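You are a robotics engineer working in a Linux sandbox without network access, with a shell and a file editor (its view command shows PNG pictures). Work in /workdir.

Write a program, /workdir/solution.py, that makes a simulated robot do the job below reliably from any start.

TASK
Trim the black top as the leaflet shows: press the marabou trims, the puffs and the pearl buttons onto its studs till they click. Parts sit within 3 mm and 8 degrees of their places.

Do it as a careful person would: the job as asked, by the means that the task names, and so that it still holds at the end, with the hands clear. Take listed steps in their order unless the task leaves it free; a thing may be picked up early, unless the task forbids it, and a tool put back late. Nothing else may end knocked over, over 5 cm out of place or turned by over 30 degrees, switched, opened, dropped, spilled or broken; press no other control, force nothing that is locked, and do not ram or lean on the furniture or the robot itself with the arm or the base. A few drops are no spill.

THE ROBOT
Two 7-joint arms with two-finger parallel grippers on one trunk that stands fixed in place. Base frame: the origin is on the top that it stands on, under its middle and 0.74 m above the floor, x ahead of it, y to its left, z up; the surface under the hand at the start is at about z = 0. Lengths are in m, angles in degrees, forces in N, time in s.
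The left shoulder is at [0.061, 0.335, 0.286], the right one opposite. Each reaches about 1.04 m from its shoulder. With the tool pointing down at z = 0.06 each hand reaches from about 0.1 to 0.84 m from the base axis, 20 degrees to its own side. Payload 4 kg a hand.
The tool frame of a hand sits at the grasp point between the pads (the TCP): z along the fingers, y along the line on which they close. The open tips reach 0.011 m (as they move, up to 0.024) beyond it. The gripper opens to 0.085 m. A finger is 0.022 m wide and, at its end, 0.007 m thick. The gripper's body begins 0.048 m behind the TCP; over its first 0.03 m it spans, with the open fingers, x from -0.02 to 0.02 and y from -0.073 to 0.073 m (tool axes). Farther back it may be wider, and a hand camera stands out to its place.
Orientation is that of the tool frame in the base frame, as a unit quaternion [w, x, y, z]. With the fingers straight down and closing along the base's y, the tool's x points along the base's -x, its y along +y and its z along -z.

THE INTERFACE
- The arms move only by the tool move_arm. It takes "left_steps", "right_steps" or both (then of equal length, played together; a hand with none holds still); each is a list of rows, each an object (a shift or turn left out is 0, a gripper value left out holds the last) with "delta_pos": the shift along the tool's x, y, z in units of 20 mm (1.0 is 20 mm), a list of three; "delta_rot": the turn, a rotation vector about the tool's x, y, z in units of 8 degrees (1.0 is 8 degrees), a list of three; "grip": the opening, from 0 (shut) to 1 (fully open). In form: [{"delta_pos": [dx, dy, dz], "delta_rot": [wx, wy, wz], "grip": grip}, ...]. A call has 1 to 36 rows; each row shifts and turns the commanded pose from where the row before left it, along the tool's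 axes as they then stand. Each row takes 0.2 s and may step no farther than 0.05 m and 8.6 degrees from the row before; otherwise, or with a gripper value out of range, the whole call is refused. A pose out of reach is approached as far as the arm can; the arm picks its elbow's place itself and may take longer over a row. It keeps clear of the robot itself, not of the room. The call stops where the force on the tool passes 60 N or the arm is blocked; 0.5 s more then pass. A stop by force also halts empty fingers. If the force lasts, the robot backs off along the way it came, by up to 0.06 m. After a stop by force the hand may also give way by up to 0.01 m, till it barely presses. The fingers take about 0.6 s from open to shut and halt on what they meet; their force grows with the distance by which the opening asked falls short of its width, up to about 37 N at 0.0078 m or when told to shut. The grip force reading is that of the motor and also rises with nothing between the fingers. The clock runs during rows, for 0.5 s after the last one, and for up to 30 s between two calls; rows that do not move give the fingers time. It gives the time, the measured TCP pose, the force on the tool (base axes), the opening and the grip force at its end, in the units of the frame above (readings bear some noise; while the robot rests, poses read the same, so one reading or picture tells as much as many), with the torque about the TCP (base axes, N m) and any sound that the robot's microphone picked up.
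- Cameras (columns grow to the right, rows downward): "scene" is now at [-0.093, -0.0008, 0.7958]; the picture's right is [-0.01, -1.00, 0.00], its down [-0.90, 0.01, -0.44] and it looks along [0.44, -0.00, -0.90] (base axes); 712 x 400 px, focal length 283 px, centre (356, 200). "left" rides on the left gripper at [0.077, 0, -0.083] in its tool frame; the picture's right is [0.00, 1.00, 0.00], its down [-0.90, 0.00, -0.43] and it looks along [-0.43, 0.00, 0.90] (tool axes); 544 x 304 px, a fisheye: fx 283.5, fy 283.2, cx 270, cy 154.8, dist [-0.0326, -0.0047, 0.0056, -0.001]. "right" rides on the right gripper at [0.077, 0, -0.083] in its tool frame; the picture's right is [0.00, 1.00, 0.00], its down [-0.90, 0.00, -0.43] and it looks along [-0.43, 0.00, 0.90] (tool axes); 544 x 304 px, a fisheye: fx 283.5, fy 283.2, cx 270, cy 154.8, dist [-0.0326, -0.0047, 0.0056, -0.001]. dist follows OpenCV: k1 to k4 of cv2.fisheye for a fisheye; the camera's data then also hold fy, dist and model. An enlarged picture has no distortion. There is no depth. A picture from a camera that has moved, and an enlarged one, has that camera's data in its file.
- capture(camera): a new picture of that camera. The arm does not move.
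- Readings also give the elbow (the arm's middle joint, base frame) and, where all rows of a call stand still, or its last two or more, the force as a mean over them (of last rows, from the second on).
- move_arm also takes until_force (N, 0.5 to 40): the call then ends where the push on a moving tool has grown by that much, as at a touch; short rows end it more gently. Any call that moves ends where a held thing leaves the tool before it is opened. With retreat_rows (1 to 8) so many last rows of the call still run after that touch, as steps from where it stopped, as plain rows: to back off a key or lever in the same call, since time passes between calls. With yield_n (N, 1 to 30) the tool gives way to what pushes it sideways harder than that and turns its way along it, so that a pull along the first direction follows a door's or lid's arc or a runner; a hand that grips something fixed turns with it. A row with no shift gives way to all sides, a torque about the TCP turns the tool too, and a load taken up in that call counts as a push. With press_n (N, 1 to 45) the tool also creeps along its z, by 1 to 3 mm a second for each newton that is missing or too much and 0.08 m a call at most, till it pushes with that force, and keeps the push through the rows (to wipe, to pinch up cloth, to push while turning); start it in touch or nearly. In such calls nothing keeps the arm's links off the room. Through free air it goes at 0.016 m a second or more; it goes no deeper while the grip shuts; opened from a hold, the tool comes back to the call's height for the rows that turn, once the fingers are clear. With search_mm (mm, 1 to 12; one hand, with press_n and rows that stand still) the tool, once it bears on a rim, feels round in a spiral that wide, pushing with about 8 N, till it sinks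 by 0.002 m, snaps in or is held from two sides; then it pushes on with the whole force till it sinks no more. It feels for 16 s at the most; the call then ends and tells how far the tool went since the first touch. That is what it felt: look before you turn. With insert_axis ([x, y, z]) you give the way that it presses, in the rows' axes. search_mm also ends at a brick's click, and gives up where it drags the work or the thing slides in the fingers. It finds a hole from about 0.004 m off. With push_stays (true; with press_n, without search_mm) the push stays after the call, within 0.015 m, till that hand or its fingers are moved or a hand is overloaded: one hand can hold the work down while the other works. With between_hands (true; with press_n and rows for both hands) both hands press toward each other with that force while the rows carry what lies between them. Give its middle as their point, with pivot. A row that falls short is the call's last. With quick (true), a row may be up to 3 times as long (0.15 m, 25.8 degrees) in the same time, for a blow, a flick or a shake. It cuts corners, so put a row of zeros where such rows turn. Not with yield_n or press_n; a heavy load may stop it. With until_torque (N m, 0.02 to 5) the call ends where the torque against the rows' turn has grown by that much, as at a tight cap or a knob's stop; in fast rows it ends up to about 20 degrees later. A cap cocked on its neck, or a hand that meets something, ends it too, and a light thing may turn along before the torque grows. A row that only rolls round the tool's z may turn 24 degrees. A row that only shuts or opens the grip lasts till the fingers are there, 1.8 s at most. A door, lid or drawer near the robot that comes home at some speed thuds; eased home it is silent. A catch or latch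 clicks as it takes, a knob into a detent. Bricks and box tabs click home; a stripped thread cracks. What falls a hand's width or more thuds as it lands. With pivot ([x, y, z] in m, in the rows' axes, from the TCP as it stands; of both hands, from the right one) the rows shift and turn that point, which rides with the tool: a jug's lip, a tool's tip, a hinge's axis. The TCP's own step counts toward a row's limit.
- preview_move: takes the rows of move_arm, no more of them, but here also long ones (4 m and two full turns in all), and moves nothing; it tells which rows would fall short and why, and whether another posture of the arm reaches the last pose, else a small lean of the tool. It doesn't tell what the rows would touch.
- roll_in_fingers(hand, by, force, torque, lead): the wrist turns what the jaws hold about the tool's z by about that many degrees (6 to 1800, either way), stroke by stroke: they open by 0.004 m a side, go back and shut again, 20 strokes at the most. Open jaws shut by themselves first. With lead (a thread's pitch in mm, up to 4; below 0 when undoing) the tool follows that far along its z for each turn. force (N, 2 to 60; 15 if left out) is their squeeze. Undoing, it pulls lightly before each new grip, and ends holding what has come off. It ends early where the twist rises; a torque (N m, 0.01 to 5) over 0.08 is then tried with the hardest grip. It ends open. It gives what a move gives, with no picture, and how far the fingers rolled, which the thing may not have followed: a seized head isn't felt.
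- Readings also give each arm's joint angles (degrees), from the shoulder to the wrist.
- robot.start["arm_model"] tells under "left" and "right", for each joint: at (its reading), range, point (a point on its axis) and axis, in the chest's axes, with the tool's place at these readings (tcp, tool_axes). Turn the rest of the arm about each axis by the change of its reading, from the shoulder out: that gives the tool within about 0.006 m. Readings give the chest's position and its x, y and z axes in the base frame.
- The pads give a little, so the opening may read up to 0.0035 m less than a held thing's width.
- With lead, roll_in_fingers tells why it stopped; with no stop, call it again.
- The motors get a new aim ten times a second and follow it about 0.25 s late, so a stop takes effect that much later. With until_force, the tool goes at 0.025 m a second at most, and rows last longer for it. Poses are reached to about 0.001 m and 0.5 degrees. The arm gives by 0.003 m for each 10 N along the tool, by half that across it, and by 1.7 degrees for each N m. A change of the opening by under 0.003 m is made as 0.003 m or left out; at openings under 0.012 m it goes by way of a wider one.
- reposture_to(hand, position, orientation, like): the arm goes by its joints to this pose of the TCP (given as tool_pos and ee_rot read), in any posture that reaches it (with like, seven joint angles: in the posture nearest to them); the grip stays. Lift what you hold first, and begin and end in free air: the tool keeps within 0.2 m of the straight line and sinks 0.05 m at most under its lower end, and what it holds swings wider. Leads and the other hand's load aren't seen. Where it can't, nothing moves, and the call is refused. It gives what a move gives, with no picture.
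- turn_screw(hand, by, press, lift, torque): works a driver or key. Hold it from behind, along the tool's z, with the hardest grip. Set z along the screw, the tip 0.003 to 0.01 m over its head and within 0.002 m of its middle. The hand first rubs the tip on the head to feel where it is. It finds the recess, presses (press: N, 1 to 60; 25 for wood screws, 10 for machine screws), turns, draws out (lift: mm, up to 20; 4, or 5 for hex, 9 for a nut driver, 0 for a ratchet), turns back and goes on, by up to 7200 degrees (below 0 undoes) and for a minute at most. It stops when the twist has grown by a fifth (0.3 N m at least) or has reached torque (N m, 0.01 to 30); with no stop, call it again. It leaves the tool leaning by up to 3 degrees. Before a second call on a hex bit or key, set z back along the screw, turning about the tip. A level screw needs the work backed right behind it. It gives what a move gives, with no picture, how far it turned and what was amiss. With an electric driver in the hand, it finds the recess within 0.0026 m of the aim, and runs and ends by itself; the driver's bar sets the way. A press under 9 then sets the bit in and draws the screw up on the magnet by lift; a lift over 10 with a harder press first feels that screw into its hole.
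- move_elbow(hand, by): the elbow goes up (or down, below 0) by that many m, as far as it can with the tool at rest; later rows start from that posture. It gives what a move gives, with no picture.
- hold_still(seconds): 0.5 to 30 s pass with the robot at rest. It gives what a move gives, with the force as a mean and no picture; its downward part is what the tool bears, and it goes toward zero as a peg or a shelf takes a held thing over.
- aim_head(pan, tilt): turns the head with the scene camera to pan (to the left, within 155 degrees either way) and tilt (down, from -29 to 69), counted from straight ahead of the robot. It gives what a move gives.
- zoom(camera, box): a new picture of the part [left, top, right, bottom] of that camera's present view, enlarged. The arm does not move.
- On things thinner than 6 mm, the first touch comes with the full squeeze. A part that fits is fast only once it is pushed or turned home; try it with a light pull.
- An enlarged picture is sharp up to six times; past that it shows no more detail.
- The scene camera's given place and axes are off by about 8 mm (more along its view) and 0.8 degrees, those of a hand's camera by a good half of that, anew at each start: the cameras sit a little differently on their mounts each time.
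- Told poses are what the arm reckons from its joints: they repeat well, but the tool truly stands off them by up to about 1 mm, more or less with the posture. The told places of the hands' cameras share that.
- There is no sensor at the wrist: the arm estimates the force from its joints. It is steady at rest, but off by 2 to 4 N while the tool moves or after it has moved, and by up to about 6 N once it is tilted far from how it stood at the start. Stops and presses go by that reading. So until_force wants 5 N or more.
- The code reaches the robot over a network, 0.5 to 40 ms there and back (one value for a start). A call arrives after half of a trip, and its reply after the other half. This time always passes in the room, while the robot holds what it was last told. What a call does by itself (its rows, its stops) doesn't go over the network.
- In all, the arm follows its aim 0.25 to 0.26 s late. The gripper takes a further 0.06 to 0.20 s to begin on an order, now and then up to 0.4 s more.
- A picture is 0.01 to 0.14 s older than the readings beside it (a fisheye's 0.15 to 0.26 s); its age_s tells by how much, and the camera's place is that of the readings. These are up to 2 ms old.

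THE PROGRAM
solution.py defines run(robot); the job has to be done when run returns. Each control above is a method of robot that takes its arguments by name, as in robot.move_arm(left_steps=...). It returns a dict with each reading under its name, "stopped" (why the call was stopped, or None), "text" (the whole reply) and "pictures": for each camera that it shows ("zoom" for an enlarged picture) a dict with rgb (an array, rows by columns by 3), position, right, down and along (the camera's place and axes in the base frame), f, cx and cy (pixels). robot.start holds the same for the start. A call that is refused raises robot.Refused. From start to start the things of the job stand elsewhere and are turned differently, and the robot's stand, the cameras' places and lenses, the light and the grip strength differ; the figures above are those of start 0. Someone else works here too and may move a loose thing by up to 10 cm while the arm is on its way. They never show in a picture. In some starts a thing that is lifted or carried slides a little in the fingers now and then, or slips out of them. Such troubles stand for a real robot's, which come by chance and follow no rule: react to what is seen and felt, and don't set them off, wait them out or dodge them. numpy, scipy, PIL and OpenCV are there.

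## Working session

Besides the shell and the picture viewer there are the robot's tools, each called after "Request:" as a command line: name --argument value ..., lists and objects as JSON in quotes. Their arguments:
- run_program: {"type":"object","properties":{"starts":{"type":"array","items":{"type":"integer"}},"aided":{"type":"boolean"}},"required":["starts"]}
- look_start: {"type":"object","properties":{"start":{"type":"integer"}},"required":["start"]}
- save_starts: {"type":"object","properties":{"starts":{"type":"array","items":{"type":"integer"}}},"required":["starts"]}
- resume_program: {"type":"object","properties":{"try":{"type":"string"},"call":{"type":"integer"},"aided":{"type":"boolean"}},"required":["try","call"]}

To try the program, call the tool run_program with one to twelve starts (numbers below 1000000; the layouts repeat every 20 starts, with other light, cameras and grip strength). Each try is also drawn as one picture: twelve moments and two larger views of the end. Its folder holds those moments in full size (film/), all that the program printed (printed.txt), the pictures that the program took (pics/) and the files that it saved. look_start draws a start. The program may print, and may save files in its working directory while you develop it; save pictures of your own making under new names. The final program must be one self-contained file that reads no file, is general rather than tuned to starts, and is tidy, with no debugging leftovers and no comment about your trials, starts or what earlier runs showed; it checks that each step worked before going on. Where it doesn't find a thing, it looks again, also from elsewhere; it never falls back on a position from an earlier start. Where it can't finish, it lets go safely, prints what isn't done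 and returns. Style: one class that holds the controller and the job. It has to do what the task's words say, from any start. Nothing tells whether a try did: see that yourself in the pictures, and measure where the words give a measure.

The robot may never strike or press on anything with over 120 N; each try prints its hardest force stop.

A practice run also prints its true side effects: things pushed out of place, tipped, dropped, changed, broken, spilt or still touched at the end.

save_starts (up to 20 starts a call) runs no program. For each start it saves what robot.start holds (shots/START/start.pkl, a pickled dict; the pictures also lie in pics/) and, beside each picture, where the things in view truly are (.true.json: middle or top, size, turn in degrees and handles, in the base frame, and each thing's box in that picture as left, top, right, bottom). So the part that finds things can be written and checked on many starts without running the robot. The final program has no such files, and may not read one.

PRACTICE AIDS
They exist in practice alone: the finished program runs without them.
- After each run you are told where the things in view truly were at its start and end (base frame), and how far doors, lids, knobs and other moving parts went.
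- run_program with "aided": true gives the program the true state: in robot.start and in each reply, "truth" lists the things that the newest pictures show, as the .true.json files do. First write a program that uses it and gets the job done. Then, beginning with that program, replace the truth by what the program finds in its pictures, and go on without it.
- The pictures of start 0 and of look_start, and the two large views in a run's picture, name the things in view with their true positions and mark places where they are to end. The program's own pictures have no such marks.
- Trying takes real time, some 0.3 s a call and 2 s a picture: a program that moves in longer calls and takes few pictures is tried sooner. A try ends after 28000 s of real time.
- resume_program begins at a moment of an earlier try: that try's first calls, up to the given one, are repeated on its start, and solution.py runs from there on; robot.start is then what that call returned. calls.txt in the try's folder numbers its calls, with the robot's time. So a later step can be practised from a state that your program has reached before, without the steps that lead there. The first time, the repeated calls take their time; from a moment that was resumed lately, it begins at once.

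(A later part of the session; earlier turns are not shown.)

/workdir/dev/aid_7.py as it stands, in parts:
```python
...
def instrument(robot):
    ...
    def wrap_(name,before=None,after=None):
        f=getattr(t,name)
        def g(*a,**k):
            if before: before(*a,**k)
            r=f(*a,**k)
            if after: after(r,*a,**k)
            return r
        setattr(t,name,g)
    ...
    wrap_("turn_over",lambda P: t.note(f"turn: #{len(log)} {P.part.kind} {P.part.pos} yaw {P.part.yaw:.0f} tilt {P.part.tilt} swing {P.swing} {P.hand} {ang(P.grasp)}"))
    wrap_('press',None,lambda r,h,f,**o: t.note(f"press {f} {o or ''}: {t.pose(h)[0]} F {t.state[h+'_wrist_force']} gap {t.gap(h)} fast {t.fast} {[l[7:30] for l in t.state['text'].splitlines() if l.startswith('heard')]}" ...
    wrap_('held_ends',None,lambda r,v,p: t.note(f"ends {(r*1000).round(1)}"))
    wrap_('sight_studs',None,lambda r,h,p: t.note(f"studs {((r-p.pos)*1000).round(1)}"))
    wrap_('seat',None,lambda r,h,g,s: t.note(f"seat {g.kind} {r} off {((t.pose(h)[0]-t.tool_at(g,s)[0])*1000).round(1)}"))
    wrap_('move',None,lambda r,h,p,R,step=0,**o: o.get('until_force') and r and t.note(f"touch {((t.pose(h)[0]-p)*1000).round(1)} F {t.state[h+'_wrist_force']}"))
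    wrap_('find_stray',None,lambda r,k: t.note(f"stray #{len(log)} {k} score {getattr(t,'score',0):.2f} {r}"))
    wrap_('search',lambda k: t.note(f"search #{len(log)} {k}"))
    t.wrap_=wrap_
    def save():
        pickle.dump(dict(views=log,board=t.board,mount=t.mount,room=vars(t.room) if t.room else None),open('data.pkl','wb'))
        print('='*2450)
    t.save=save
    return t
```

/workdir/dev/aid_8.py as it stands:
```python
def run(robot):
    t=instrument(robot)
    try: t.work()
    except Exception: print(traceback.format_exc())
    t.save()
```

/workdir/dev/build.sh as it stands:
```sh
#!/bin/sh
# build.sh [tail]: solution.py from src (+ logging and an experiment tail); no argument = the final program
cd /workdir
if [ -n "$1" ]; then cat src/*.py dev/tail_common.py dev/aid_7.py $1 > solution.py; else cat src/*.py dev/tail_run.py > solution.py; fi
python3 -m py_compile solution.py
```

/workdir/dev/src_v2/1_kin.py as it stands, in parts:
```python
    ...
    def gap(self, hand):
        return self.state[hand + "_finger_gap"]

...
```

```bash
cd /workdir; cat dev/t6.py; cat dev/sum.py; python3 - <<'E'
s=open('dev/aid_7.py').read()
s=s.replace("    t.wrap_=wrap_\n","""    t.wrap_=wrap_
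    on=t.note
    def note(x):
        on(x)
        if isinstance(x,Exception) and not isinstance(x,RuntimeError): print('CRASH',traceback.format_exc())
    t.note=note
    wrap_('touch_top',None,lambda r,h,s,R: t.note(f"TOP {r*1000:.1f}"))
    wrap_('grip',None,lambda r,h,*a: t.note(f"grip {r} gap {t.gap(h)} force {t.state[h+'_grip_force']}"))
""")
open('dev/aid_7.py','w').write(s)
E
sh dev/build.sh dev/aid_8.py; cd dev; (time timeout 550 python3 t6.py) 2>&1 | tail -30
```

```text
# offline planning check on true layouts
from off import *
import time,sys
from multiprocessing import Pool
def setup(s,seed=0):
    t=mk(s); T=truth(s); L=[x for x in T if 'leaf' in x['name']][0]
    bx=min((.266,.316,.366),key=lambda b:abs(L['centre'][0]-.275-b)); by=round(L['centre'][1]/.05+1e-9)*.05
    t.scene_view=t.make_view('scene',t.robot.start['pictures']['scene']); b=t.spot_top(t.scene_view); by=round(b[1]/.05)*.05
    t.board=np.array([bx,by,0.]); t.room=NS(leaflet=np.r_[L['centre'][:2],L['yaw']+90],back=bx+.378,left=by+.644)
    t.out_of_sight=lambda p:np.zeros(len(p))
    for x in T:
        if x is L or 'top' in x['name'].split()[-1]: continue
        k='button' if 'button' in x['name'] else 'puff' if 'puff' in x['name'] else 'white trim' if x['centre'][1]>by else 'black trim'
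        t.parts.append(Part(k,np.r_[x['centre'][:2],0],x['yaw'] if 'trim' in k else 0.))
    t.resting={h:t.robot_balls(h,t.rest_posture(h)) for h in HANDS}
    if seed:
        r=np.random.default_rng(seed*100+s)
        for p in t.parts:
            for _ in range(50):
                a=r.uniform(0,6.3); q=Part(p.kind,p.pos+r.uniform(.04,.1)*np.array([np.cos(a),np.sin(a),0]),p.yaw+r.uniform(-30,30)*('trim' in p.kind))
                o=t.outline(q); o[:,2]=.006
                if t.on_table(o,.01).all() and t.room_clearance(o).min()>.02 and t.ground_gaps(o+UP*.01,p).min()>.012: p.pos,p.yaw=q.pos,q.yaw; break
    return t
def one(a):
    s,seed=a; t=setup(s,seed); out=f'{s} n={len(t.parts)} b={t.board[:2]} '; worst=0
    for kind,pl in PLACES.items():
        for xy in pl:
            place=Part(kind,t.from_board(xy,SEAT_Z),90. if 'trim' in kind else 0.)
            t.places.append(place)
            for tries in range(5):
                c=[p for p in t.parts if p.kind==kind]
                if not c: out+=' ?'; break
                t0=time.time()
                try: P=t.make_plan(c,place)
                except RuntimeError: P=None
                worst=max(worst,time.time()-t0)
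                if not P: out+=f' FAIL({kind},{[(p.pos[:2].round(3).tolist(),round(p.yaw)) for p in c]})'; break
                e=Rotation.from_matrix(pointing_down(0).T@P.grasp.rot).as_euler('YXZ',degrees=True).round().astype(int)
                out+=f' {kind[0:2]}{P.hand[0].upper()}{e[0] or ""}'+(f'r{e[1]}' if e[1] else '')+('!!' if P.keep<.006 else '!' if P.keep<.01 else '')
                t.parts.remove(P.part)
                if P.target is place: t.placed.append(place); break
                t.parts.append(P.target); out+='>'
    return out+f' {worst:.1f}s'
if __name__=='__main__':
    seed=int(sys.argv[1]) if len(sys.argv)>1 else 0
    with Pool(2) as p:
        for o in p.imap(one,[(s,seed) for s in range(20)]): print(o,flush=True)
# sum.py RUN [START]: short summary of the logs
import sys,glob,re
for d in sorted(glob.glob(f'/workdir/runs/{sys.argv[1]}_start'+(sys.argv[2] if len(sys.argv)>2 else '*')),key=lambda d:int(d.split('start')[1])):
    L=open(d+'/printed.txt').read().split('\n'); print('##',d.split('/')[-1]); plan=''
    for l in L:
        if '] plan:' in l and 'PLACE' in l: plan=l; continue
        if l.strip() and not re.search(r'truth|\] press|\] studs|\] touch|\] ends|fitted|====|since the first touch',l):
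            if plan and ('] the' in l or '!' in l): print('  ',plan[:200]); plan=''
            print('  ',l[:230])
0 n=11 b=[ 0.316 -0.1  ]  buR buR buR-10> buR whL whR whR-17 blR blR10 blL10 puL puL 6.9s
1 n=11 b=[0.366 0.2  ]  buR buR buR whL whL17 whLr26!> whL blR blR blL puL puL 2.7s
2 n=11 b=[0.316 0.05 ]  buR buL buR-10 whL whL whL17 blR blR blR puL puL 0.7s
3 n=11 b=[0.266 0.   ]  buR buR10 buL-10> buL whL whL whR-17 blR blR blL-10> blL puL puR10 8.3s
4 n=11 b=[0.366 0.   ]  buL buL buL whL whL whL blR blR blR-17 puL puL 0.7s
5 n=11 b=[ 0.316 -0.1  ]  buR buR buR10 whL whL whL blR blR10 blR-17> blL17 puL puR 11.2s
6 n=11 b=[0.366 0.   ]  buR buR buR whL whL whL blR blL blR> blR puL puR 6.3s
7 n=11 b=[0.266 0.   ]  buR buR buL whL whL whL-17 blR blL-10 blR-17> blR-17 puL puL 2.3s
8 n=11 b=[ 0.366 -0.05 ]  buR buR buR whL whL whR blR blL blR-17 puL puL 0.5s
9 n=11 b=[0.366 0.   ]  buR buR buR whL whR whL-17r14> whL blR blR blR puL puL 1.6s
10 n=11 b=[0.366 0.   ]  buR buL buR10 whL whL whR blR blR blRr14> blR puL puR 1.6s
11 n=11 b=[0.366 0.   ]  buR buR buR whL whL whL-10> whL blR blL blRr26!> blR puR puR-10> puL 9.6s
12 n=11 b=[0.366 0.   ]  buR buR buR-10 whL whL whR> whL blR blR blL puL puL-25!> puL 8.7s
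13 n=11 b=[0.316 0.05 ]  buR buR buR whL whL whL-17> whL blR blR blL-17> blR puL puL 2.5s
14 n=11 b=[0.316 0.05 ]  buR buL buL-17> buR whL whL whL17 blR blR blR> blR puL puR-10> puL 9.3s
15 n=11 b=[0.366 0.   ]  buR buR buL-10 whL whL whL blR blR blR puL puR 0.7s
16 n=11 b=[0.316 0.   ]  buR buR-10 buL-10 whL whL whL> whL blR blR-10 blR> blR10 puL puL-10 20.2s
17 n=11 b=[0.316 0.   ]  buR buR buR whL whR whL-25> whL blR blR blL10 puL puR 1.3s
18 n=11 b=[0.316 0.1  ]  buR buR buR whL whL whL blR10 blR-10 blL puL puL10 1.9s
19 n=11 b=[0.366 0.   ]  buR buR buR whL whL whL-17> whL blR blR blL-10 puL puL 1.5s

real	1m33.921s
user	3m3.238s
sys	0m0.152s
```

Request:
run_program --starts '[2,3,4,6,9,11,12,16]' --aided true

```text
start 2: the program ran to its end; ended at 687 s after 446 calls; force stops 0; side effects: none; picture: runs/025_start2/film.png
truly, at the start (base frame, m): marabou trim middle [0.24, 0.378, 0.01], turned -116.0 degrees; marabou trim middle [0.332, 0.501, 0.01], turned 68.0 degrees; marabou trim middle [0.495, 0.446, 0.01], turned 119.0 degrees; marabou trim middle [0.537, -0.254, 0.01], turned -74.0 degrees; marabou trim middle [0.322, -0.278, 0.01], turned 96.0 degrees; marabou trim middle [0.396, -0.409, 0.01], turned 86.0 degrees; marabou puff middle [0.348, 0.381, 0.014], turned -78.0 degrees; marabou puff middle [0.374, 0.316, 0.014], turned 22.0 degrees; pearl button middle [0.458, -0.222, 0.007], turned 171.0 degrees; pearl button middle [0.268, -0.361, 0.007], turned -156.0 degrees; pearl button middle [0.648, -0.263, 0.007], turned -36.0 degrees; trimming leaflet middle [0.594, 0.05, 0.133], turned -90.0 degrees
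truly, at the end (base frame, m): marabou trim middle [0.39, 0.167, 0.032], turned -90.0 degrees; marabou trim middle [0.39, 0.05, 0.032], turned 90.0 degrees; marabou trim middle [0.39, -0.067, 0.032], turned 90.0 degrees; marabou trim middle [0.207, 0.167, 0.032], turned 90.0 degrees; marabou trim middle [0.207, -0.067, 0.032], turned -90.0 degrees; marabou trim middle [0.207, 0.05, 0.032], turned 90.0 degrees; marabou puff middle [0.455, 0.145, 0.037], turned -77.0 degrees; marabou puff middle [0.455, -0.045, 0.037], turned 24.0 degrees; pearl button middle [0.34, 0.05, 0.029], turned 171.0 degrees; pearl button middle [0.297, 0.05, 0.029], turned -157.0 degrees; pearl button middle [0.254, 0.05, 0.029], turned -36.0 degrees
7 -1.1]
All parts have clicked onto their studs.
============================================================================================================================================================================================================================================================================================================================================================================================================================================================================================================================================================================================================================================================================================================================================================================================================================================================================================================================================================================================================================================================================================================================================================================================================================================================================================================================================================================================================================================================================================================================================================================================================================================================================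======================================================================================================================================================================================================================================================================================================================================================================================================================================================================================================================================================================================================================================================================================================================================================================================================================================================================

start 3: the program ran to its end; ended at 1002 s after 624 calls; force stops 0; side effects: none; picture: runs/025_start3/film.png
truly, at the start (base frame, m): marabou trim middle [0.331, 0.443, 0.01], turned 166.0 degrees; marabou trim middle [0.416, 0.33, 0.01], turned -89.0 degrees; marabou trim middle [0.049, 0.205, 0.01], turned -31.0 degrees; marabou trim middle [0.167, -0.313, 0.01], turned 48.0 degrees; marabou trim middle [0.346, -0.343, 0.01], turned -99.0 degrees; marabou trim middle [0.549, -0.355, 0.01], turned -59.0 degrees; marabou puff middle [0.217, 0.302, 0.014], turned -25.0 degrees; marabou puff middle [0.473, 0.277, 0.014], turned -137.0 degrees; pearl button middle [0.297, -0.358, 0.007], turned -170.0 degrees; pearl button middle [0.451, -0.343, 0.007], turned -84.0 degrees; pearl button middle [0.218, -0.418, 0.007], turned -49.0 degrees; trimming leaflet middle [0.539, 0.004, 0.133], turned -91.0 degrees
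truly, at the end (base frame, m): marabou trim middle [0.34, 0.0, 0.032], turned 90.0 degrees; marabou trim middle [0.34, -0.117, 0.032], turned -90.0 degrees; marabou trim middle [0.34, 0.117, 0.032], turned -90.0 degrees; marabou trim middle [0.157, -0.117, 0.032], turned 90.0 degrees; marabou trim middle [0.157, 0.117, 0.032], turned -90.0 degrees; marabou trim middle [0.157, 0.0, 0.032], turned -90.0 degrees; marabou puff middle [0.405, 0.095, 0.037], turned -55.0 degrees; marabou puff middle [0.405, -0.095, 0.037], turned -77.0 degrees; pearl button middle [0.29, 0.0, 0.029], turned -169.0 degrees; pearl button middle [0.204, 0.0, 0.029], turned -86.0 degrees; pearl button middle [0.247, 0.0, 0.029], turned -11.0 degrees
7 -0.3]
All parts have clicked onto their studs.
==============================================================================================================================================================================================================================================================================================================================================================================================================================================================================================================================================================================================================================================================================================================================================================================================================================================================================================================================================================================================================================================================================================================================================================================================================================================================================================================================================================================================================================================================================================================================================================================================================================================================================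====================================================================================================================================================================================================================================================================================================================================================================================================================================================================================================================================================================================================================================================================================================================================================================================================================================================================

start 4: the program ran to its end; ended at 682 s after 454 calls; force stops 0; side effects: none; picture: runs/025_start4/film.png
truly, at the start (base frame, m): marabou trim middle [0.358, 0.426, 0.01], turned 73.0 degrees; marabou trim middle [0.414, 0.283, 0.01], turned 88.0 degrees; marabou trim middle [0.501, 0.269, 0.01], turned -179.0 degrees; marabou trim middle [0.647, -0.392, 0.01], turned 73.0 degrees; marabou trim middle [0.431, -0.401, 0.01], turned -79.0 degrees; marabou trim middle [0.261, -0.366, 0.01], turned -177.0 degrees; marabou puff middle [0.484, 0.331, 0.014], turned -100.0 degrees; marabou puff middle [0.541, 0.373, 0.014], turned 163.0 degrees; pearl button middle [0.133, -0.191, 0.007], turned 108.0 degrees; pearl button middle [0.166, -0.099, 0.007], turned -31.0 degrees; pearl button middle [0.257, -0.26, 0.007], turned -108.0 degrees; trimming leaflet middle [0.644, 0.0, 0.133], turned -90.0 degrees
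truly, at the end (base frame, m): marabou trim middle [0.44, 0.0, 0.032], turned 90.0 degrees; marabou trim middle [0.44, -0.117, 0.032], turned 90.0 degrees; marabou trim middle [0.44, 0.117, 0.032], turned 89.0 degrees; marabou trim middle [0.257, 0.117, 0.032], turned 90.0 degrees; marabou trim middle [0.257, 0.0, 0.032], turned 90.0 degrees; marabou trim middle [0.257, -0.117, 0.032], turned -90.0 degrees; marabou puff middle [0.505, 0.095, 0.037], turned -100.0 degrees; marabou puff middle [0.505, -0.095, 0.037], turned 152.0 degrees; pearl button middle [0.304, 0.0, 0.029], turned 108.0 degrees; pearl button middle [0.347, 0.0, 0.029], turned -30.0 degrees; pearl button middle [0.39, 0.0, 0.029], turned -108.0 degrees
1 -1.1]
All parts have clicked onto their studs.
================================================================================================================================================================================================================================================================================================================================================================================================================================================================================================================================================================================================================================================================================================================================================================================================================================================================================================================================================================================================================================================================================================================================================================================================================================================================================================================================================================================================================================================================================================================================================================================================================================================================================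==================================================================================================================================================================================================================================================================================================================================================================================================================================================================================================================================================================================================================================================================================================================================================================================================================================================================

start 6: the program ran to its end; ended at 879 s after 564 calls; force stops 0; side effects: none; picture: runs/025_start6/film.png
truly, at the start (base frame, m): marabou trim middle [0.389, 0.425, 0.01], turned 27.0 degrees; marabou trim middle [0.419, 0.29, 0.01], turned -35.0 degrees; marabou trim middle [0.651, 0.44, 0.01], turned 47.0 degrees; marabou trim middle [0.658, -0.414, 0.01], turned -107.0 degrees; marabou trim middle [0.552, -0.352, 0.01], turned 68.0 degrees; marabou trim middle [0.304, -0.341, 0.01], turned 129.0 degrees; marabou puff middle [0.262, 0.284, 0.014], turned -142.0 degrees; marabou puff middle [0.595, 0.327, 0.014], turned 55.0 degrees; pearl button middle [0.408, -0.325, 0.007], turned 153.0 degrees; pearl button middle [0.47, -0.313, 0.007], turned -173.0 degrees; pearl button middle [0.441, -0.478, 0.007], turned -53.0 degrees; trimming leaflet middle [0.637, 0.001, 0.133], turned -89.0 degrees
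truly, at the end (base frame, m): marabou trim middle [0.44, 0.0, 0.032], turned -90.0 degrees; marabou trim middle [0.44, -0.117, 0.032], turned -90.0 degrees; marabou trim middle [0.44, 0.117, 0.032], turned -90.0 degrees; marabou trim middle [0.257, 0.0, 0.032], turned -90.0 degrees; marabou trim middle [0.257, -0.117, 0.032], turned -90.0 degrees; marabou trim middle [0.257, 0.117, 0.032], turned 91.0 degrees; marabou puff middle [0.505, 0.095, 0.037], turned -142.0 degrees; marabou puff middle [0.505, -0.095, 0.037], turned 40.0 degrees; pearl button middle [0.304, 0.0, 0.029], turned 154.0 degrees; pearl button middle [0.39, 0.0, 0.029], turned -173.0 degrees; pearl button middle [0.347, 0.0, 0.029], turned -53.0 degrees
9 -1.3]
All parts have clicked onto their studs.
=============================================================================================================================================================================================================================================================================================================================================================================================================================================================================================================================================================================================================================================================================================================================================================================================================================================================================================================================================================================================================================================================================================================================================================================================================================================================================================================================================================================================================================================================================================================================================================================================================================================================================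=====================================================================================================================================================================================================================================================================================================================================================================================================================================================================================================================================================================================================================================================================================================================================================================================================================================================================

start 9: the program ran to its end; ended at 765 s after 518 calls; force stops 0; side effects: none; picture: runs/025_start9/film.png
truly, at the start (base frame, m): marabou trim middle [0.533, 0.338, 0.01], turned -84.0 degrees; marabou trim middle [0.178, 0.391, 0.01], turned -94.0 degrees; marabou trim middle [0.166, 0.18, 0.01], turned 57.0 degrees; marabou trim middle [0.371, -0.335, 0.01], turned 107.0 degrees; marabou trim middle [0.557, -0.495, 0.01], turned -79.0 degrees; marabou trim middle [0.586, -0.318, 0.01], turned -160.0 degrees; marabou puff middle [0.429, 0.445, 0.014], turned 170.0 degrees; marabou puff middle [0.347, 0.297, 0.014], turned 6.0 degrees; pearl button middle [0.493, -0.321, 0.007], turned -126.0 degrees; pearl button middle [0.523, -0.39, 0.007], turned 59.0 degrees; pearl button middle [0.455, -0.453, 0.007], turned -66.0 degrees; trimming leaflet middle [0.644, 0.0, 0.133], turned -90.0 degrees
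truly, at the end (base frame, m): marabou trim middle [0.44, 0.117, 0.032], turned 90.0 degrees; marabou trim middle [0.44, 0.0, 0.032], turned 90.0 degrees; marabou trim middle [0.44, -0.117, 0.032], turned 90.0 degrees; marabou trim middle [0.257, -0.117, 0.032], turned -90.0 degrees; marabou trim middle [0.257, 0.0, 0.032], turned 90.0 degrees; marabou trim middle [0.257, 0.117, 0.032], turned -90.0 degrees; marabou puff middle [0.505, -0.095, 0.037], turned 170.0 degrees; marabou puff middle [0.505, 0.095, 0.037], turned 5.0 degrees; pearl button middle [0.347, 0.0, 0.029], turned -126.0 degrees; pearl button middle [0.39, 0.0, 0.029], turned 59.0 degrees; pearl button middle [0.304, 0.0, 0.029], turned -66.0 degrees
  -1.2]
All parts have clicked onto their studs.
===================================================================================================================================================================================================================================================================================================================================================================================================================================================================================================================================================================================================================================================================================================================================================================================================================================================================================================================================================================================================================================================================================================================================================================================================================================================================================================================================================================================================================================================================================================================================================================================================================================================================================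===============================================================================================================================================================================================================================================================================================================================================================================================================================================================================================================================================================================================================================================================================================================================================================================================================================================================

start 11: the program ran to its end; ended at 811 s after 527 calls; force stops 0; side effects: none; picture: runs/025_start11/film.png
truly, at the start (base frame, m): marabou trim middle [0.202, 0.428, 0.01], turned 2.0 degrees; marabou trim middle [0.405, 0.44, 0.01], turned 45.0 degrees; marabou trim middle [0.41, 0.301, 0.01], turned -157.0 degrees; marabou trim middle [0.416, -0.403, 0.01], turned 66.0 degrees; marabou trim middle [0.291, -0.337, 0.01], turned -88.0 degrees; marabou trim middle [0.627, -0.249, 0.01], turned 169.0 degrees; marabou puff middle [0.292, 0.247, 0.014], turned -57.0 degrees; marabou puff middle [0.155, 0.266, 0.014], turned 31.0 degrees; pearl button middle [0.572, -0.355, 0.007], turned 118.0 degrees; pearl button middle [0.511, -0.279, 0.007], turned 101.0 degrees; pearl button middle [0.595, -0.298, 0.007], turned -117.0 degrees; trimming leaflet middle [0.639, 0.0, 0.133], turned -91.0 degrees
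truly, at the end (base frame, m): marabou trim middle [0.44, 0.117, 0.032], turned -90.0 degrees; marabou trim middle [0.44, 0.0, 0.032], turned 90.0 degrees; marabou trim middle [0.44, -0.117, 0.033], turned 89.0 degrees; marabou trim middle [0.257, 0.117, 0.032], turned 90.0 degrees; marabou trim middle [0.257, 0.0, 0.032], turned -90.0 degrees; marabou trim middle [0.257, -0.117, 0.032], turned -90.0 degrees; marabou puff middle [0.505, -0.095, 0.037], turned -58.0 degrees; marabou puff middle [0.505, 0.095, 0.037], turned 30.0 degrees; pearl button middle [0.39, 0.0, 0.029], turned 117.0 degrees; pearl button middle [0.347, 0.0, 0.029], turned 101.0 degrees; pearl button middle [0.304, 0.0, 0.029], turned -110.0 degrees
4 -0.6]
All parts have clicked onto their studs.
================================================================================================================================================================================================================================================================================================================================================================================================================================================================================================================================================================================================================================================================================================================================================================================================================================================================================================================================================================================================================================================================================================================================================================================================================================================================================================================================================================================================================================================================================================================================================================================================================================================================================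==================================================================================================================================================================================================================================================================================================================================================================================================================================================================================================================================================================================================================================================================================================================================================================================================================================================================

start 12: the program ran to its end; ended at 732 s after 475 calls; force stops 0; side effects: none; picture: runs/025_start12/film.png
truly, at the start (base frame, m): marabou trim middle [0.348, 0.388, 0.01], turned -173.0 degrees; marabou trim middle [0.481, 0.316, 0.01], turned -110.0 degrees; marabou trim middle [0.167, 0.224, 0.01], turned -156.0 degrees; marabou trim middle [0.6, -0.461, 0.01], turned -47.0 degrees; marabou trim middle [0.402, -0.276, 0.01], turned -145.0 degrees; marabou trim middle [0.256, -0.301, 0.01], turned -114.0 degrees; marabou puff middle [0.683, 0.26, 0.014], turned -87.0 degrees; marabou puff middle [0.402, 0.282, 0.014], turned -156.0 degrees; pearl button middle [0.574, -0.324, 0.007], turned 61.0 degrees; pearl button middle [0.61, -0.255, 0.007], turned 75.0 degrees; pearl button middle [0.408, -0.348, 0.007], turned 99.0 degrees; trimming leaflet middle [0.643, 0.004, 0.133], turned -92.0 degrees
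truly, at the end (base frame, m): marabou trim middle [0.44, 0.0, 0.032], turned 90.0 degrees; marabou trim middle [0.44, -0.117, 0.032], turned -90.0 degrees; marabou trim middle [0.44, 0.117, 0.032], turned -90.0 degrees; marabou trim middle [0.257, 0.117, 0.032], turned 90.0 degrees; marabou trim middle [0.257, 0.0, 0.032], turned -90.0 degrees; marabou trim middle [0.257, -0.117, 0.032], turned -90.0 degrees; marabou puff middle [0.505, 0.095, 0.037], turned -91.0 degrees; marabou puff middle [0.505, -0.095, 0.037], turned -155.0 degrees; pearl button middle [0.39, 0.0, 0.029], turned 61.0 degrees; pearl button middle [0.304, 0.0, 0.029], turned 75.0 degrees; pearl button middle [0.347, 0.0, 0.029], turned 100.0 degrees
6 -1. ]
All parts have clicked onto their studs.
================================================================================================================================================================================================================================================================================================================================================================================================================================================================================================================================================================================================================================================================================================================================================================================================================================================================================================================================================================================================================================================================================================================================================================================================================================================================================================================================================================================================================================================================================================================================================================================================================================================================================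==================================================================================================================================================================================================================================================================================================================================================================================================================================================================================================================================================================================================================================================================================================================================================================================================================================================================

start 16: the program ran to its end; ended at 850 s after 560 calls; force stops 0; side effects: none; picture: runs/025_start16/film.png
truly, at the start (base frame, m): marabou trim middle [0.488, 0.251, 0.01], turned -11.0 degrees; marabou trim middle [0.374, 0.338, 0.01], turned 126.0 degrees; marabou trim middle [0.541, 0.423, 0.01], turned -65.0 degrees; marabou trim middle [0.292, -0.434, 0.01], turned -175.0 degrees; marabou trim middle [0.44, -0.314, 0.01], turned -26.0 degrees; marabou trim middle [0.615, -0.306, 0.01], turned -32.0 degrees; marabou puff middle [0.626, 0.306, 0.014], turned 56.0 degrees; marabou puff middle [0.477, 0.321, 0.014], turned 1.0 degrees; pearl button middle [0.165, -0.242, 0.007], turned -107.0 degrees; pearl button middle [0.474, -0.247, 0.007], turned 168.0 degrees; pearl button middle [0.531, -0.254, 0.007], turned -77.0 degrees; trimming leaflet middle [0.594, 0.0, 0.133], turned -90.0 degrees
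truly, at the end (base frame, m): marabou trim middle [0.39, 0.0, 0.032], turned -90.0 degrees; marabou trim middle [0.39, 0.117, 0.032], turned 90.0 degrees; marabou trim middle [0.39, -0.117, 0.032], turned -90.0 degrees; marabou trim middle [0.207, -0.117, 0.032], turned -90.0 degrees; marabou trim middle [0.207, 0.117, 0.032], turned 90.0 degrees; marabou trim middle [0.207, 0.0, 0.032], turned 90.0 degrees; marabou puff middle [0.455, 0.095, 0.037], turned 16.0 degrees; marabou puff middle [0.455, -0.095, 0.037], turned -30.0 degrees; pearl button middle [0.254, 0.0, 0.029], turned -107.0 degrees; pearl button middle [0.34, 0.0, 0.029], turned 168.0 degrees; pearl button middle [0.297, 0.0, 0.029], turned -77.0 degrees
9 -1.4]
All parts have clicked onto their studs.
================================================================================================================================================================================================================================================================================================================================================================================================================================================================================================================================================================================================================================================================================================================================================================================================================================================================================================================================================================================================================================================================================================================================================================================================================================================================================================================================================================================================================================================================================================================================================================================================================================================================================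==================================================================================================================================================================================================================================================================================================================================================================================================================================================================================================================================================================================================================================================================================================================================================================================================================================================================
```

```bash
cd /workdir; python3 dev/sum.py 025 | grep -vE "grip None|seat .* True" | cut -c1-200 | uniq -c | head -150
```

```text
      1 ## 025_start2
      1    All parts have clicked onto their studs.
      1 ## 025_start3
      1    [  78.5 s] plan: #15 button [ 0.4499 -0.3415  0.    ] yaw 0 tilt 0.0 -> [0.2899 0.0005 0.0237] PLACE right [0. 0.] along 0.000 keep 0.02
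      1          ! move_arm 96.6 ['stopped in row 23 (right hand): the held thing left the tool; the commanded pose is now the measured one']
      1    [  98.6 s] the button has slipped out of the fingers
      1    [ 105.9 s] stray #24 button score 1.00 Part(kind='button', pos=array([ 0.2998, -0.0234,  0.0215]), yaw=np.float64(0.14898925580924474), whole=1.0, tilt=None)
      1    [ 105.9 s] plan: #24 button [ 0.2998 -0.0234  0.0215] yaw 0 tilt None -> [0.3457 0.2807 0.    ] spot right [0. 0.] along 0.000 keep 0.02
      1    [ 179.1 s] plan: #32 button [ 0.2168 -0.417   0.    ] yaw 0 tilt 0.0 -> [ 0.4273 -0.3191  0.    ] spot left [-10.   0.] along 0.007 keep 0.02
      1    [ 220.3 s] plan: #34 button [ 0.4273 -0.3191  0.    ] yaw 0 tilt 0.0 -> [0.2468 0.0004 0.0237] PLACE right [0. 0.] along 0.000 keep 0.02
      1    [ 291.3 s] the button lies upright
      1    [ 459.9 s] plan: #66 white trim [0.0474 0.2055 0.    ] yaw 149 tilt 0.0 -> [0.3456 0.3207 0.    ] spot right [17.  0.] along -0.045 keep 0.02
      1    [ 565.2 s] plan: #76 black trim [ 0.551  -0.3542  0.    ] yaw 121 tilt 0.0 -> [0.1564 0.1172 0.0237] PLACE right [0. 0.] along 0.000 keep 0.02
      1          ! move_arm 585.4 ['stopped in row 13 (right hand): the held thing left the tool; the commanded pose is now the measured one']
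      1    [ 587.4 s] the black trim has slipped out of the fingers
      1    [ 596.1 s] stray #85 black trim score 0.23 None
      1    [ 669.3 s] plan: #93 black trim [ 0.1679 -0.312   0.    ] yaw 49 tilt 0.0 -> [0.1567 0.0002 0.0237] PLACE left [-17.   0.] along 0.003 keep 0.02
      1          ! move_arm 693.7 ['stopped in row 4 (left hand): the held thing left the tool; the commanded pose is now the measured one']
      1    [ 695.6 s] the black trim has slipped out of the fingers
      1    [ 710.6 s] stray #102 black trim score 0.23 None
      1    [ 710.6 s] plan: #102 black trim [ 0.1668 -0.312   0.    ] yaw 48 tilt None -> [ 0.3076 -0.4394  0.    ] spot right [-25.   0.] along 0.046 keep 0.02
      1    [ 756.2 s] TOP 18.9
      1    [ 844.5 s] TOP 18.7
      1    All parts have clicked onto their studs.
      1 ## 025_start4
      1    All parts have clicked onto their studs.
      1 ## 025_start6
      1    [ 196.2 s] plan: #36 white trim [0.6534 0.4427 0.    ] yaw 48 tilt 0.0 -> [ 0.4398 -0.1161  0.0237] PLACE left [0. 0.] along 0.000 keep 0.02
      1          ! move_arm 221.6 ['stopped in row 36 (left hand): the held thing left the tool; the commanded pose is now the measured one']
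      1    [ 223.6 s] the white trim has slipped out of the fingers
      1    [ 230.8 s] stray #45 white trim score 1.00 Part(kind='white trim', pos=array([ 0.4314, -0.0498,  0.0215]), yaw=np.float64(84.06914485700602), whole=1.0, tilt=None)
      1    [ 230.8 s] plan: #45 white trim [ 0.4314 -0.0498  0.0215] yaw 84 tilt None -> [ 0.4465 -0.3191  0.    ] spot right [0. 0.] along 0.000 keep 0.02
      1    [ 394.6 s] TOP 19.0
      1    [ 548.4 s] plan: #78 black trim [ 0.5518 -0.351   0.    ] yaw 68 tilt 0.0 -> [0.2565 0.0006 0.0237] PLACE right [0. 0.] along 0.000 keep 0.02
      1          ! move_arm 567.0 ['stopped in row 24 (right hand): the held thing left the tool; the commanded pose is now the measured one']
      1    [ 569.0 s] the black trim has slipped out of the fingers
      1    [ 576.1 s] stray #87 black trim score 0.96 Part(kind='black trim', pos=array([ 0.3094, -0.1855,  0.0215]), yaw=np.float64(138.06914485700815), whole=1.0, tilt=None)
      1    [ 576.1 s] plan: #87 black trim [ 0.3094 -0.1855  0.0215] yaw 138 tilt None -> [ 0.3665 -0.3192  0.    ] spot right [0. 0.] along 0.000 keep 0.02
      1    [ 682.9 s] TOP 14.6
      1    [ 691.0 s] TOP 14.6
      1    [ 700.9 s] TOP 21.6
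      1    [ 712.8 s] TOP 22.7
      1    [ 725.4 s] TOP 18.9
      1    All parts have clicked onto their studs.
      1 ## 025_start9
      1    [ 192.2 s] plan: #36 white trim [0.5352 0.3381 0.    ] yaw 97 tilt 0.0 -> [ 0.4393 -0.1177  0.0237] PLACE left [0. 0.] along 0.000 keep 0.02
      1          ! move_arm 212.6 ['stopped in row 26 (left hand): the held thing left the tool; the commanded pose is now the measured one']
      1    [ 214.5 s] the white trim has slipped out of the fingers
      1    [ 221.0 s] stray #45 white trim score 1.00 Part(kind='white trim', pos=array([ 0.4521, -0.0514,  0.0215]), yaw=np.float64(92.88315997457316), whole=1.0, tilt=None)
      1    [ 221.0 s] plan: #45 white trim [ 0.4521 -0.0514  0.0215] yaw 93 tilt None -> [ 0.1659 -0.0801  0.    ] spot right [0. 0.] along 0.000 keep 0.02
      1    [ 308.5 s] plan: #53 white trim [0.1787 0.3912 0.    ] yaw 85 tilt 0.0 -> [0.287  0.4796 0.    ] spot left [-17.  14.] along 0.027 keep 0.02
      1    [ 320.4 s] grip the fingers aren't round gap 0.03 force 0.1
      1    [ 249.6 s] plan: #46 white trim [0.1654 0.1802 0.    ] yaw 57 tilt 0.0 -> [ 0.4393 -0.1177  0.0237] PLACE right [0. 0.] along 0.000 keep 0.02
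      1    [ 323.2 s] the fingers aren't round the white trim
      1    [ 326.8 s] plan: #59 white trim [0.1756 0.386  0.    ] yaw 86 tilt 0.0 -> [0.287  0.4796 0.    ] spot left [-17.  14.] along 0.027 keep 0.02
      1    [ 432.9 s] TOP 19.1
      1    All parts have clicked onto their studs.
      1 ## 025_start11
      1    [  77.8 s] plan: #15 button [ 0.593 -0.297  0.   ] yaw 0 tilt 0.0 -> [0.3907 0.0005 0.0237] PLACE right [0. 0.] along 0.000 keep 0.02
      1          ! move_arm 98.1 ['stopped in row 24 (right hand): the held thing left the tool; the commanded pose is now the measured one']
      1    [ 100.0 s] the button has slipped out of the fingers
      1    [ 107.7 s] stray #24 button score 0.99 Part(kind='button', pos=array([ 0.4195, -0.116 ,  0.0215]), yaw=np.float64(-0.010833707702954304), whole=1.0, tilt=None)
      1    [ 107.7 s] plan: #24 button [ 0.4195 -0.116   0.0215] yaw -0 tilt None -> [ 0.4071 -0.2795  0.    ] spot right [0. 0.] along 0.000 keep 0.02
      1          ! move_arm 127.4 ['stopped in row 21 (right hand): the held thing left the tool; the commanded pose is now the measured one']
      1    [ 130.6 s] the button has slipped out of the fingers
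      1    [ 135.1 s] stray #31 button score 0.04 None
      1    [ 174.2 s] plan: #38 button [ 0.5097 -0.2785  0.    ] yaw 0 tilt 0.0 -> [0.3476 0.0006 0.0237] PLACE right [0. 0.] along 0.000 keep 0.02
      1    [ 234.7 s] the button lies upright
      1    [ 602.9 s] plan: #93 black trim [ 0.6274 -0.2485  0.    ] yaw 169 tilt 0.0 -> [ 0.5271 -0.3195  0.    ] spot right [ 0. 26.] along 0.000 keep 0.008
      1    [ 731.9 s] plan: #110 puff [0.1553 0.2665 0.    ] yaw 0 tilt 0.0 -> [0.1672 0.0806 0.    ] spot right [-10.   0.] along 0.002 keep 0.02
      1    All parts have clicked onto their studs.
      1 ## 025_start12
      1    [ 319.5 s] plan: #51 white trim [0.1672 0.223  0.    ] yaw 24 tilt 0.0 -> [0.1665 0.0796 0.    ] spot right [0. 0.] along 0.025 keep 0.02
      1    [ 659.9 s] plan: #92 puff [0.6859 0.2613 0.    ] yaw 0 tilt 0.0 -> [0.5268 0.3191 0.    ] spot left [-25.   0.] along 0.009 keep 0.008
      1    All parts have clicked onto their studs.
      1 ## 025_start16
      1    [ 268.0 s] plan: #43 white trim [0.3749 0.3375 0.    ] yaw 126 tilt 0.0 -> [ 0.3899 -0.0007  0.0237] PLACE left [0. 0.] along 0.000 keep 0.02
      1          ! move_arm 285.9 ['stopped in row 19 (left hand): the held thing left the tool; the commanded pose is now the measured one']
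      1    [ 287.9 s] the white trim has slipped out of the fingers
      1    [ 294.3 s] stray #52 white trim score 1.00 Part(kind='white trim', pos=array([0.3821, 0.0887, 0.0215]), yaw=np.float64(95.94811632887419), whole=1.0, tilt=None)
      1    [ 294.3 s] plan: #52 white trim [0.3821 0.0887 0.0215] yaw 96 tilt None -> [0.3567 0.3193 0.    ] spot left [0. 0.] along 0.025 keep 0.02
      1    [ 323.6 s] plan: #53 white trim [0.4897 0.2501 0.    ] yaw 169 tilt 0.0 -> [0.4768 0.3992 0.    ] spot left [10.  0.] along -0.027 keep 0.02
      1    [ 419.8 s] TOP 18.8
      1    [ 717.9 s] plan: #103 puff [0.627  0.3051 0.    ] yaw 0 tilt 0.0 -> [0.455  0.0942 0.0237] PLACE left [-10.   0.] along 0.002 keep 0.02
      1          ! move_arm 737.9 ['stopped in row 6 (left hand): the held thing left the tool; the commanded pose is now the measured one']
      1    [ 739.8 s] the puff has slipped out of the fingers
      1    [ 749.8 s] stray #112 puff score 0.05 None
      1    [ 749.8 s] plan: #112 puff [0.6255 0.3051 0.    ] yaw 0 tilt None -> [0.4767 0.3192 0.    ] spot left [0. 0.] along 0.005 keep 0.02
      1    [ 811.3 s] the puff lies upright
      1    All parts have clicked onto their studs.
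```

```bash
cd /workdir; cp -r src dev/src_v3; ls runs/025_start11; awk '/plan:.*white trim.*-0.11.*PLACE/{p=1} p{print; n++} n>24{exit}' runs/025_start11/printed.txt | cut -c1-220; echo; awk '/plan:.*white trim.* 0.11.*PLACE/{p=1} p{print; n++} n>22{exit}' runs/025_start11/printed.txt | cut -c1-220
```

```text
calls.txt
data.pkl
film
film.png
pics
printed.txt
solution.py
[ 273.1 s] plan: #55 white trim [0.4126 0.3025 0.    ] yaw 24 tilt 0.0 -> [ 0.4407 -0.1165  0.0237] PLACE left [0. 0.] along 0.000 keep 0.02
      #56 truth u trim [0.41, 0.301, 0.01] in tool [-2. -0. 18.] yaw -157.0 tilt 0 z [0.0, 0.019]
[ 283.2 s] ends [-0.  -0.2]
[ 284.4 s] grip None gap 0.022 force 46.0
      #57 truth u trim [0.411, 0.3, 0.01] in tool [-2.  0. 18.] yaw -156.0 tilt 0 z [0.0, 0.019]
[ 285.4 s] ends [0.4 0.4]
      #58 truth u trim [0.439, -0.115, 0.057] in tool [-2. -0. 20.] yaw 90.0 tilt 1 z [0.047, 0.067]
[ 291.9 s] studs [ 1.3  0.1 -0. ]
[ 296.3 s] touch [-0.9 -1.8  8.5] F [-2.3, -1.2, 0.8]
[ 298.2 s] touch [-0.9 -1.6  8.1] F [-1.5, -1.6, 1.4]
      ! move_arm 315.4 ['the left tool went since the first touch: [-0.0012, -0.0001, -0.0001]']
[ 315.4 s] press 15 {'search_mm': 4}: [ 0.44   -0.118   0.0536] F [1.8, -2.0, 10.4] gap 0.022 fast False []
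[ 317.1 s] press 15 : [ 0.4402 -0.1181  0.0534] F [0.8, -0.8, 14.9] gap 0.022 fast False []
[ 318.8 s] press 25 : [ 0.4401 -0.1181  0.0526] F [-1.3, 3.2, 23.5] gap 0.022 fast True ['snap']
[ 320.5 s] press 5 : [ 0.4401 -0.1181  0.0526] F [1.9, -1.6, 6.5] gap 0.022 fast True []
[ 320.5 s] seat white trim True off [-1.8 -2.1  1.4]
[ 328.1 s] touch [0.8 0.1 3.2] F [-0.2, 0.5, 1.5]
[ 329.6 s] touch [0.8 0.2 3.2] F [-0.3, 0.6, 1.4]
[ 331.3 s] press 35 : [ 0.4428 -0.08    0.0656] F [-2.1, 3.1, 32.8] gap 0.0 fast True []
[ 333.0 s] press 5 : [ 0.4414 -0.0785  0.0659] F [0.9, -1.7, 4.8] gap 0.0 fast True []
[ 337.9 s] touch [-0.2 -0.1  4. ] F [-0.1, -0.2, 2.4]
[ 339.4 s] touch [-0.2 -0.   4. ] F [0.1, -0.2, 2.5]
[ 341.1 s] press 35 : [ 0.4418 -0.1524  0.0663] F [-2.9, 4.1, 32.8] gap 0.0 fast True []
[ 342.8 s] press 5 : [ 0.4404 -0.1507  0.0665] F [1.3, -2.8, 4.8] gap 0.0 fast True []
[ 349.4 s] plan: #62 white trim [0.4078 0.442  0.    ] yaw 45 tilt 0.0 -> [0.4407 0.0005 0.0237] PLACE left [0. 0.] along 0.000 keep 0.02

[ 411.6 s] plan: #69 white trim [0.2048 0.4292 0.    ] yaw 3 tilt 0.0 -> [0.4407 0.1175 0.0237] PLACE left [-17.   0.] along 0.003 keep 0.02
      #70 truth u trim [0.202, 0.428, 0.01] in tool [ 3. -0. 18.] yaw 2.0 tilt 0 z [0.0, 0.019]
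[ 421.2 s] ends [0.8 1. ]
[ 422.5 s] grip None gap 0.022 force 46.1
      #71 truth u trim [0.202, 0.428, 0.01] in tool [ 3. -0. 18.] yaw 2.0 tilt 0 z [0.0, 0.019]
[ 423.6 s] ends [0.8 1. ]
      #72 truth u trim [0.439, 0.116, 0.057] in tool [ 3.  0. 18.] yaw -91.0 tilt 0 z [0.047, 0.066]
      #73 truth u trim [0.413, 0.115, 0.056] in tool [ 4.  1. 18.] yaw -91.0 tilt 0 z [0.046, 0.065]
[ 431.4 s] studs [ 1.3 -0.2 -0. ]
[ 436.1 s] touch [-1.2 -0.4  5.9] F [-2.1, -1.6, 0.2]
[ 437.6 s] touch [-1.  -0.6  5.1] F [-2.4, -0.1, 1.6]
[ 438.9 s] touch [-1.  -0.5  5.1] F [-2.5, -0.1, 1.5]
[ 440.6 s] press 15 : [0.4408 0.1149 0.0519] F [-2.3, 0.6, 14.8] gap 0.022 fast False []
[ 442.3 s] press 25 : [0.4403 0.1149 0.051 ] F [-2.8, 1.7, 25.8] gap 0.022 fast True ['snap']
[ 444.0 s] press 5 : [0.4402 0.1149 0.0511] F [1.5, -1.5, 5.8] gap 0.022 fast True []
[ 444.0 s] seat white trim True off [-1.8 -0.7 -0.9]
[ 451.3 s] touch [ 0.6 -0.1  3.4] F [-1.1, 0.3, 2.0]
[ 452.7 s] touch [ 0.3 -0.4  3.4] F [-1.3, 0.5, 2.4]
[ 454.4 s] press 35 : [0.4421 0.1552 0.0675] F [-4.1, 2.0, 33.9] gap 0.0 fast True []
[ 456.1 s] press 5 : [0.4408 0.1563 0.0678] F [1.1, -0.8, 4.7] gap 0.0 fast True []
[ 461.2 s] touch [ 0.4 -0.1  3.2] F [0.2, -0.5, 1.0]
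[ 462.6 s] touch [ 0.2 -0.2  3.3] F [0.3, -0.2, 0.8]
[ 464.3 s] press 35 : [0.442  0.0833 0.0673] F [-1.3, 2.2, 32.4] gap 0.0 fast True []
```

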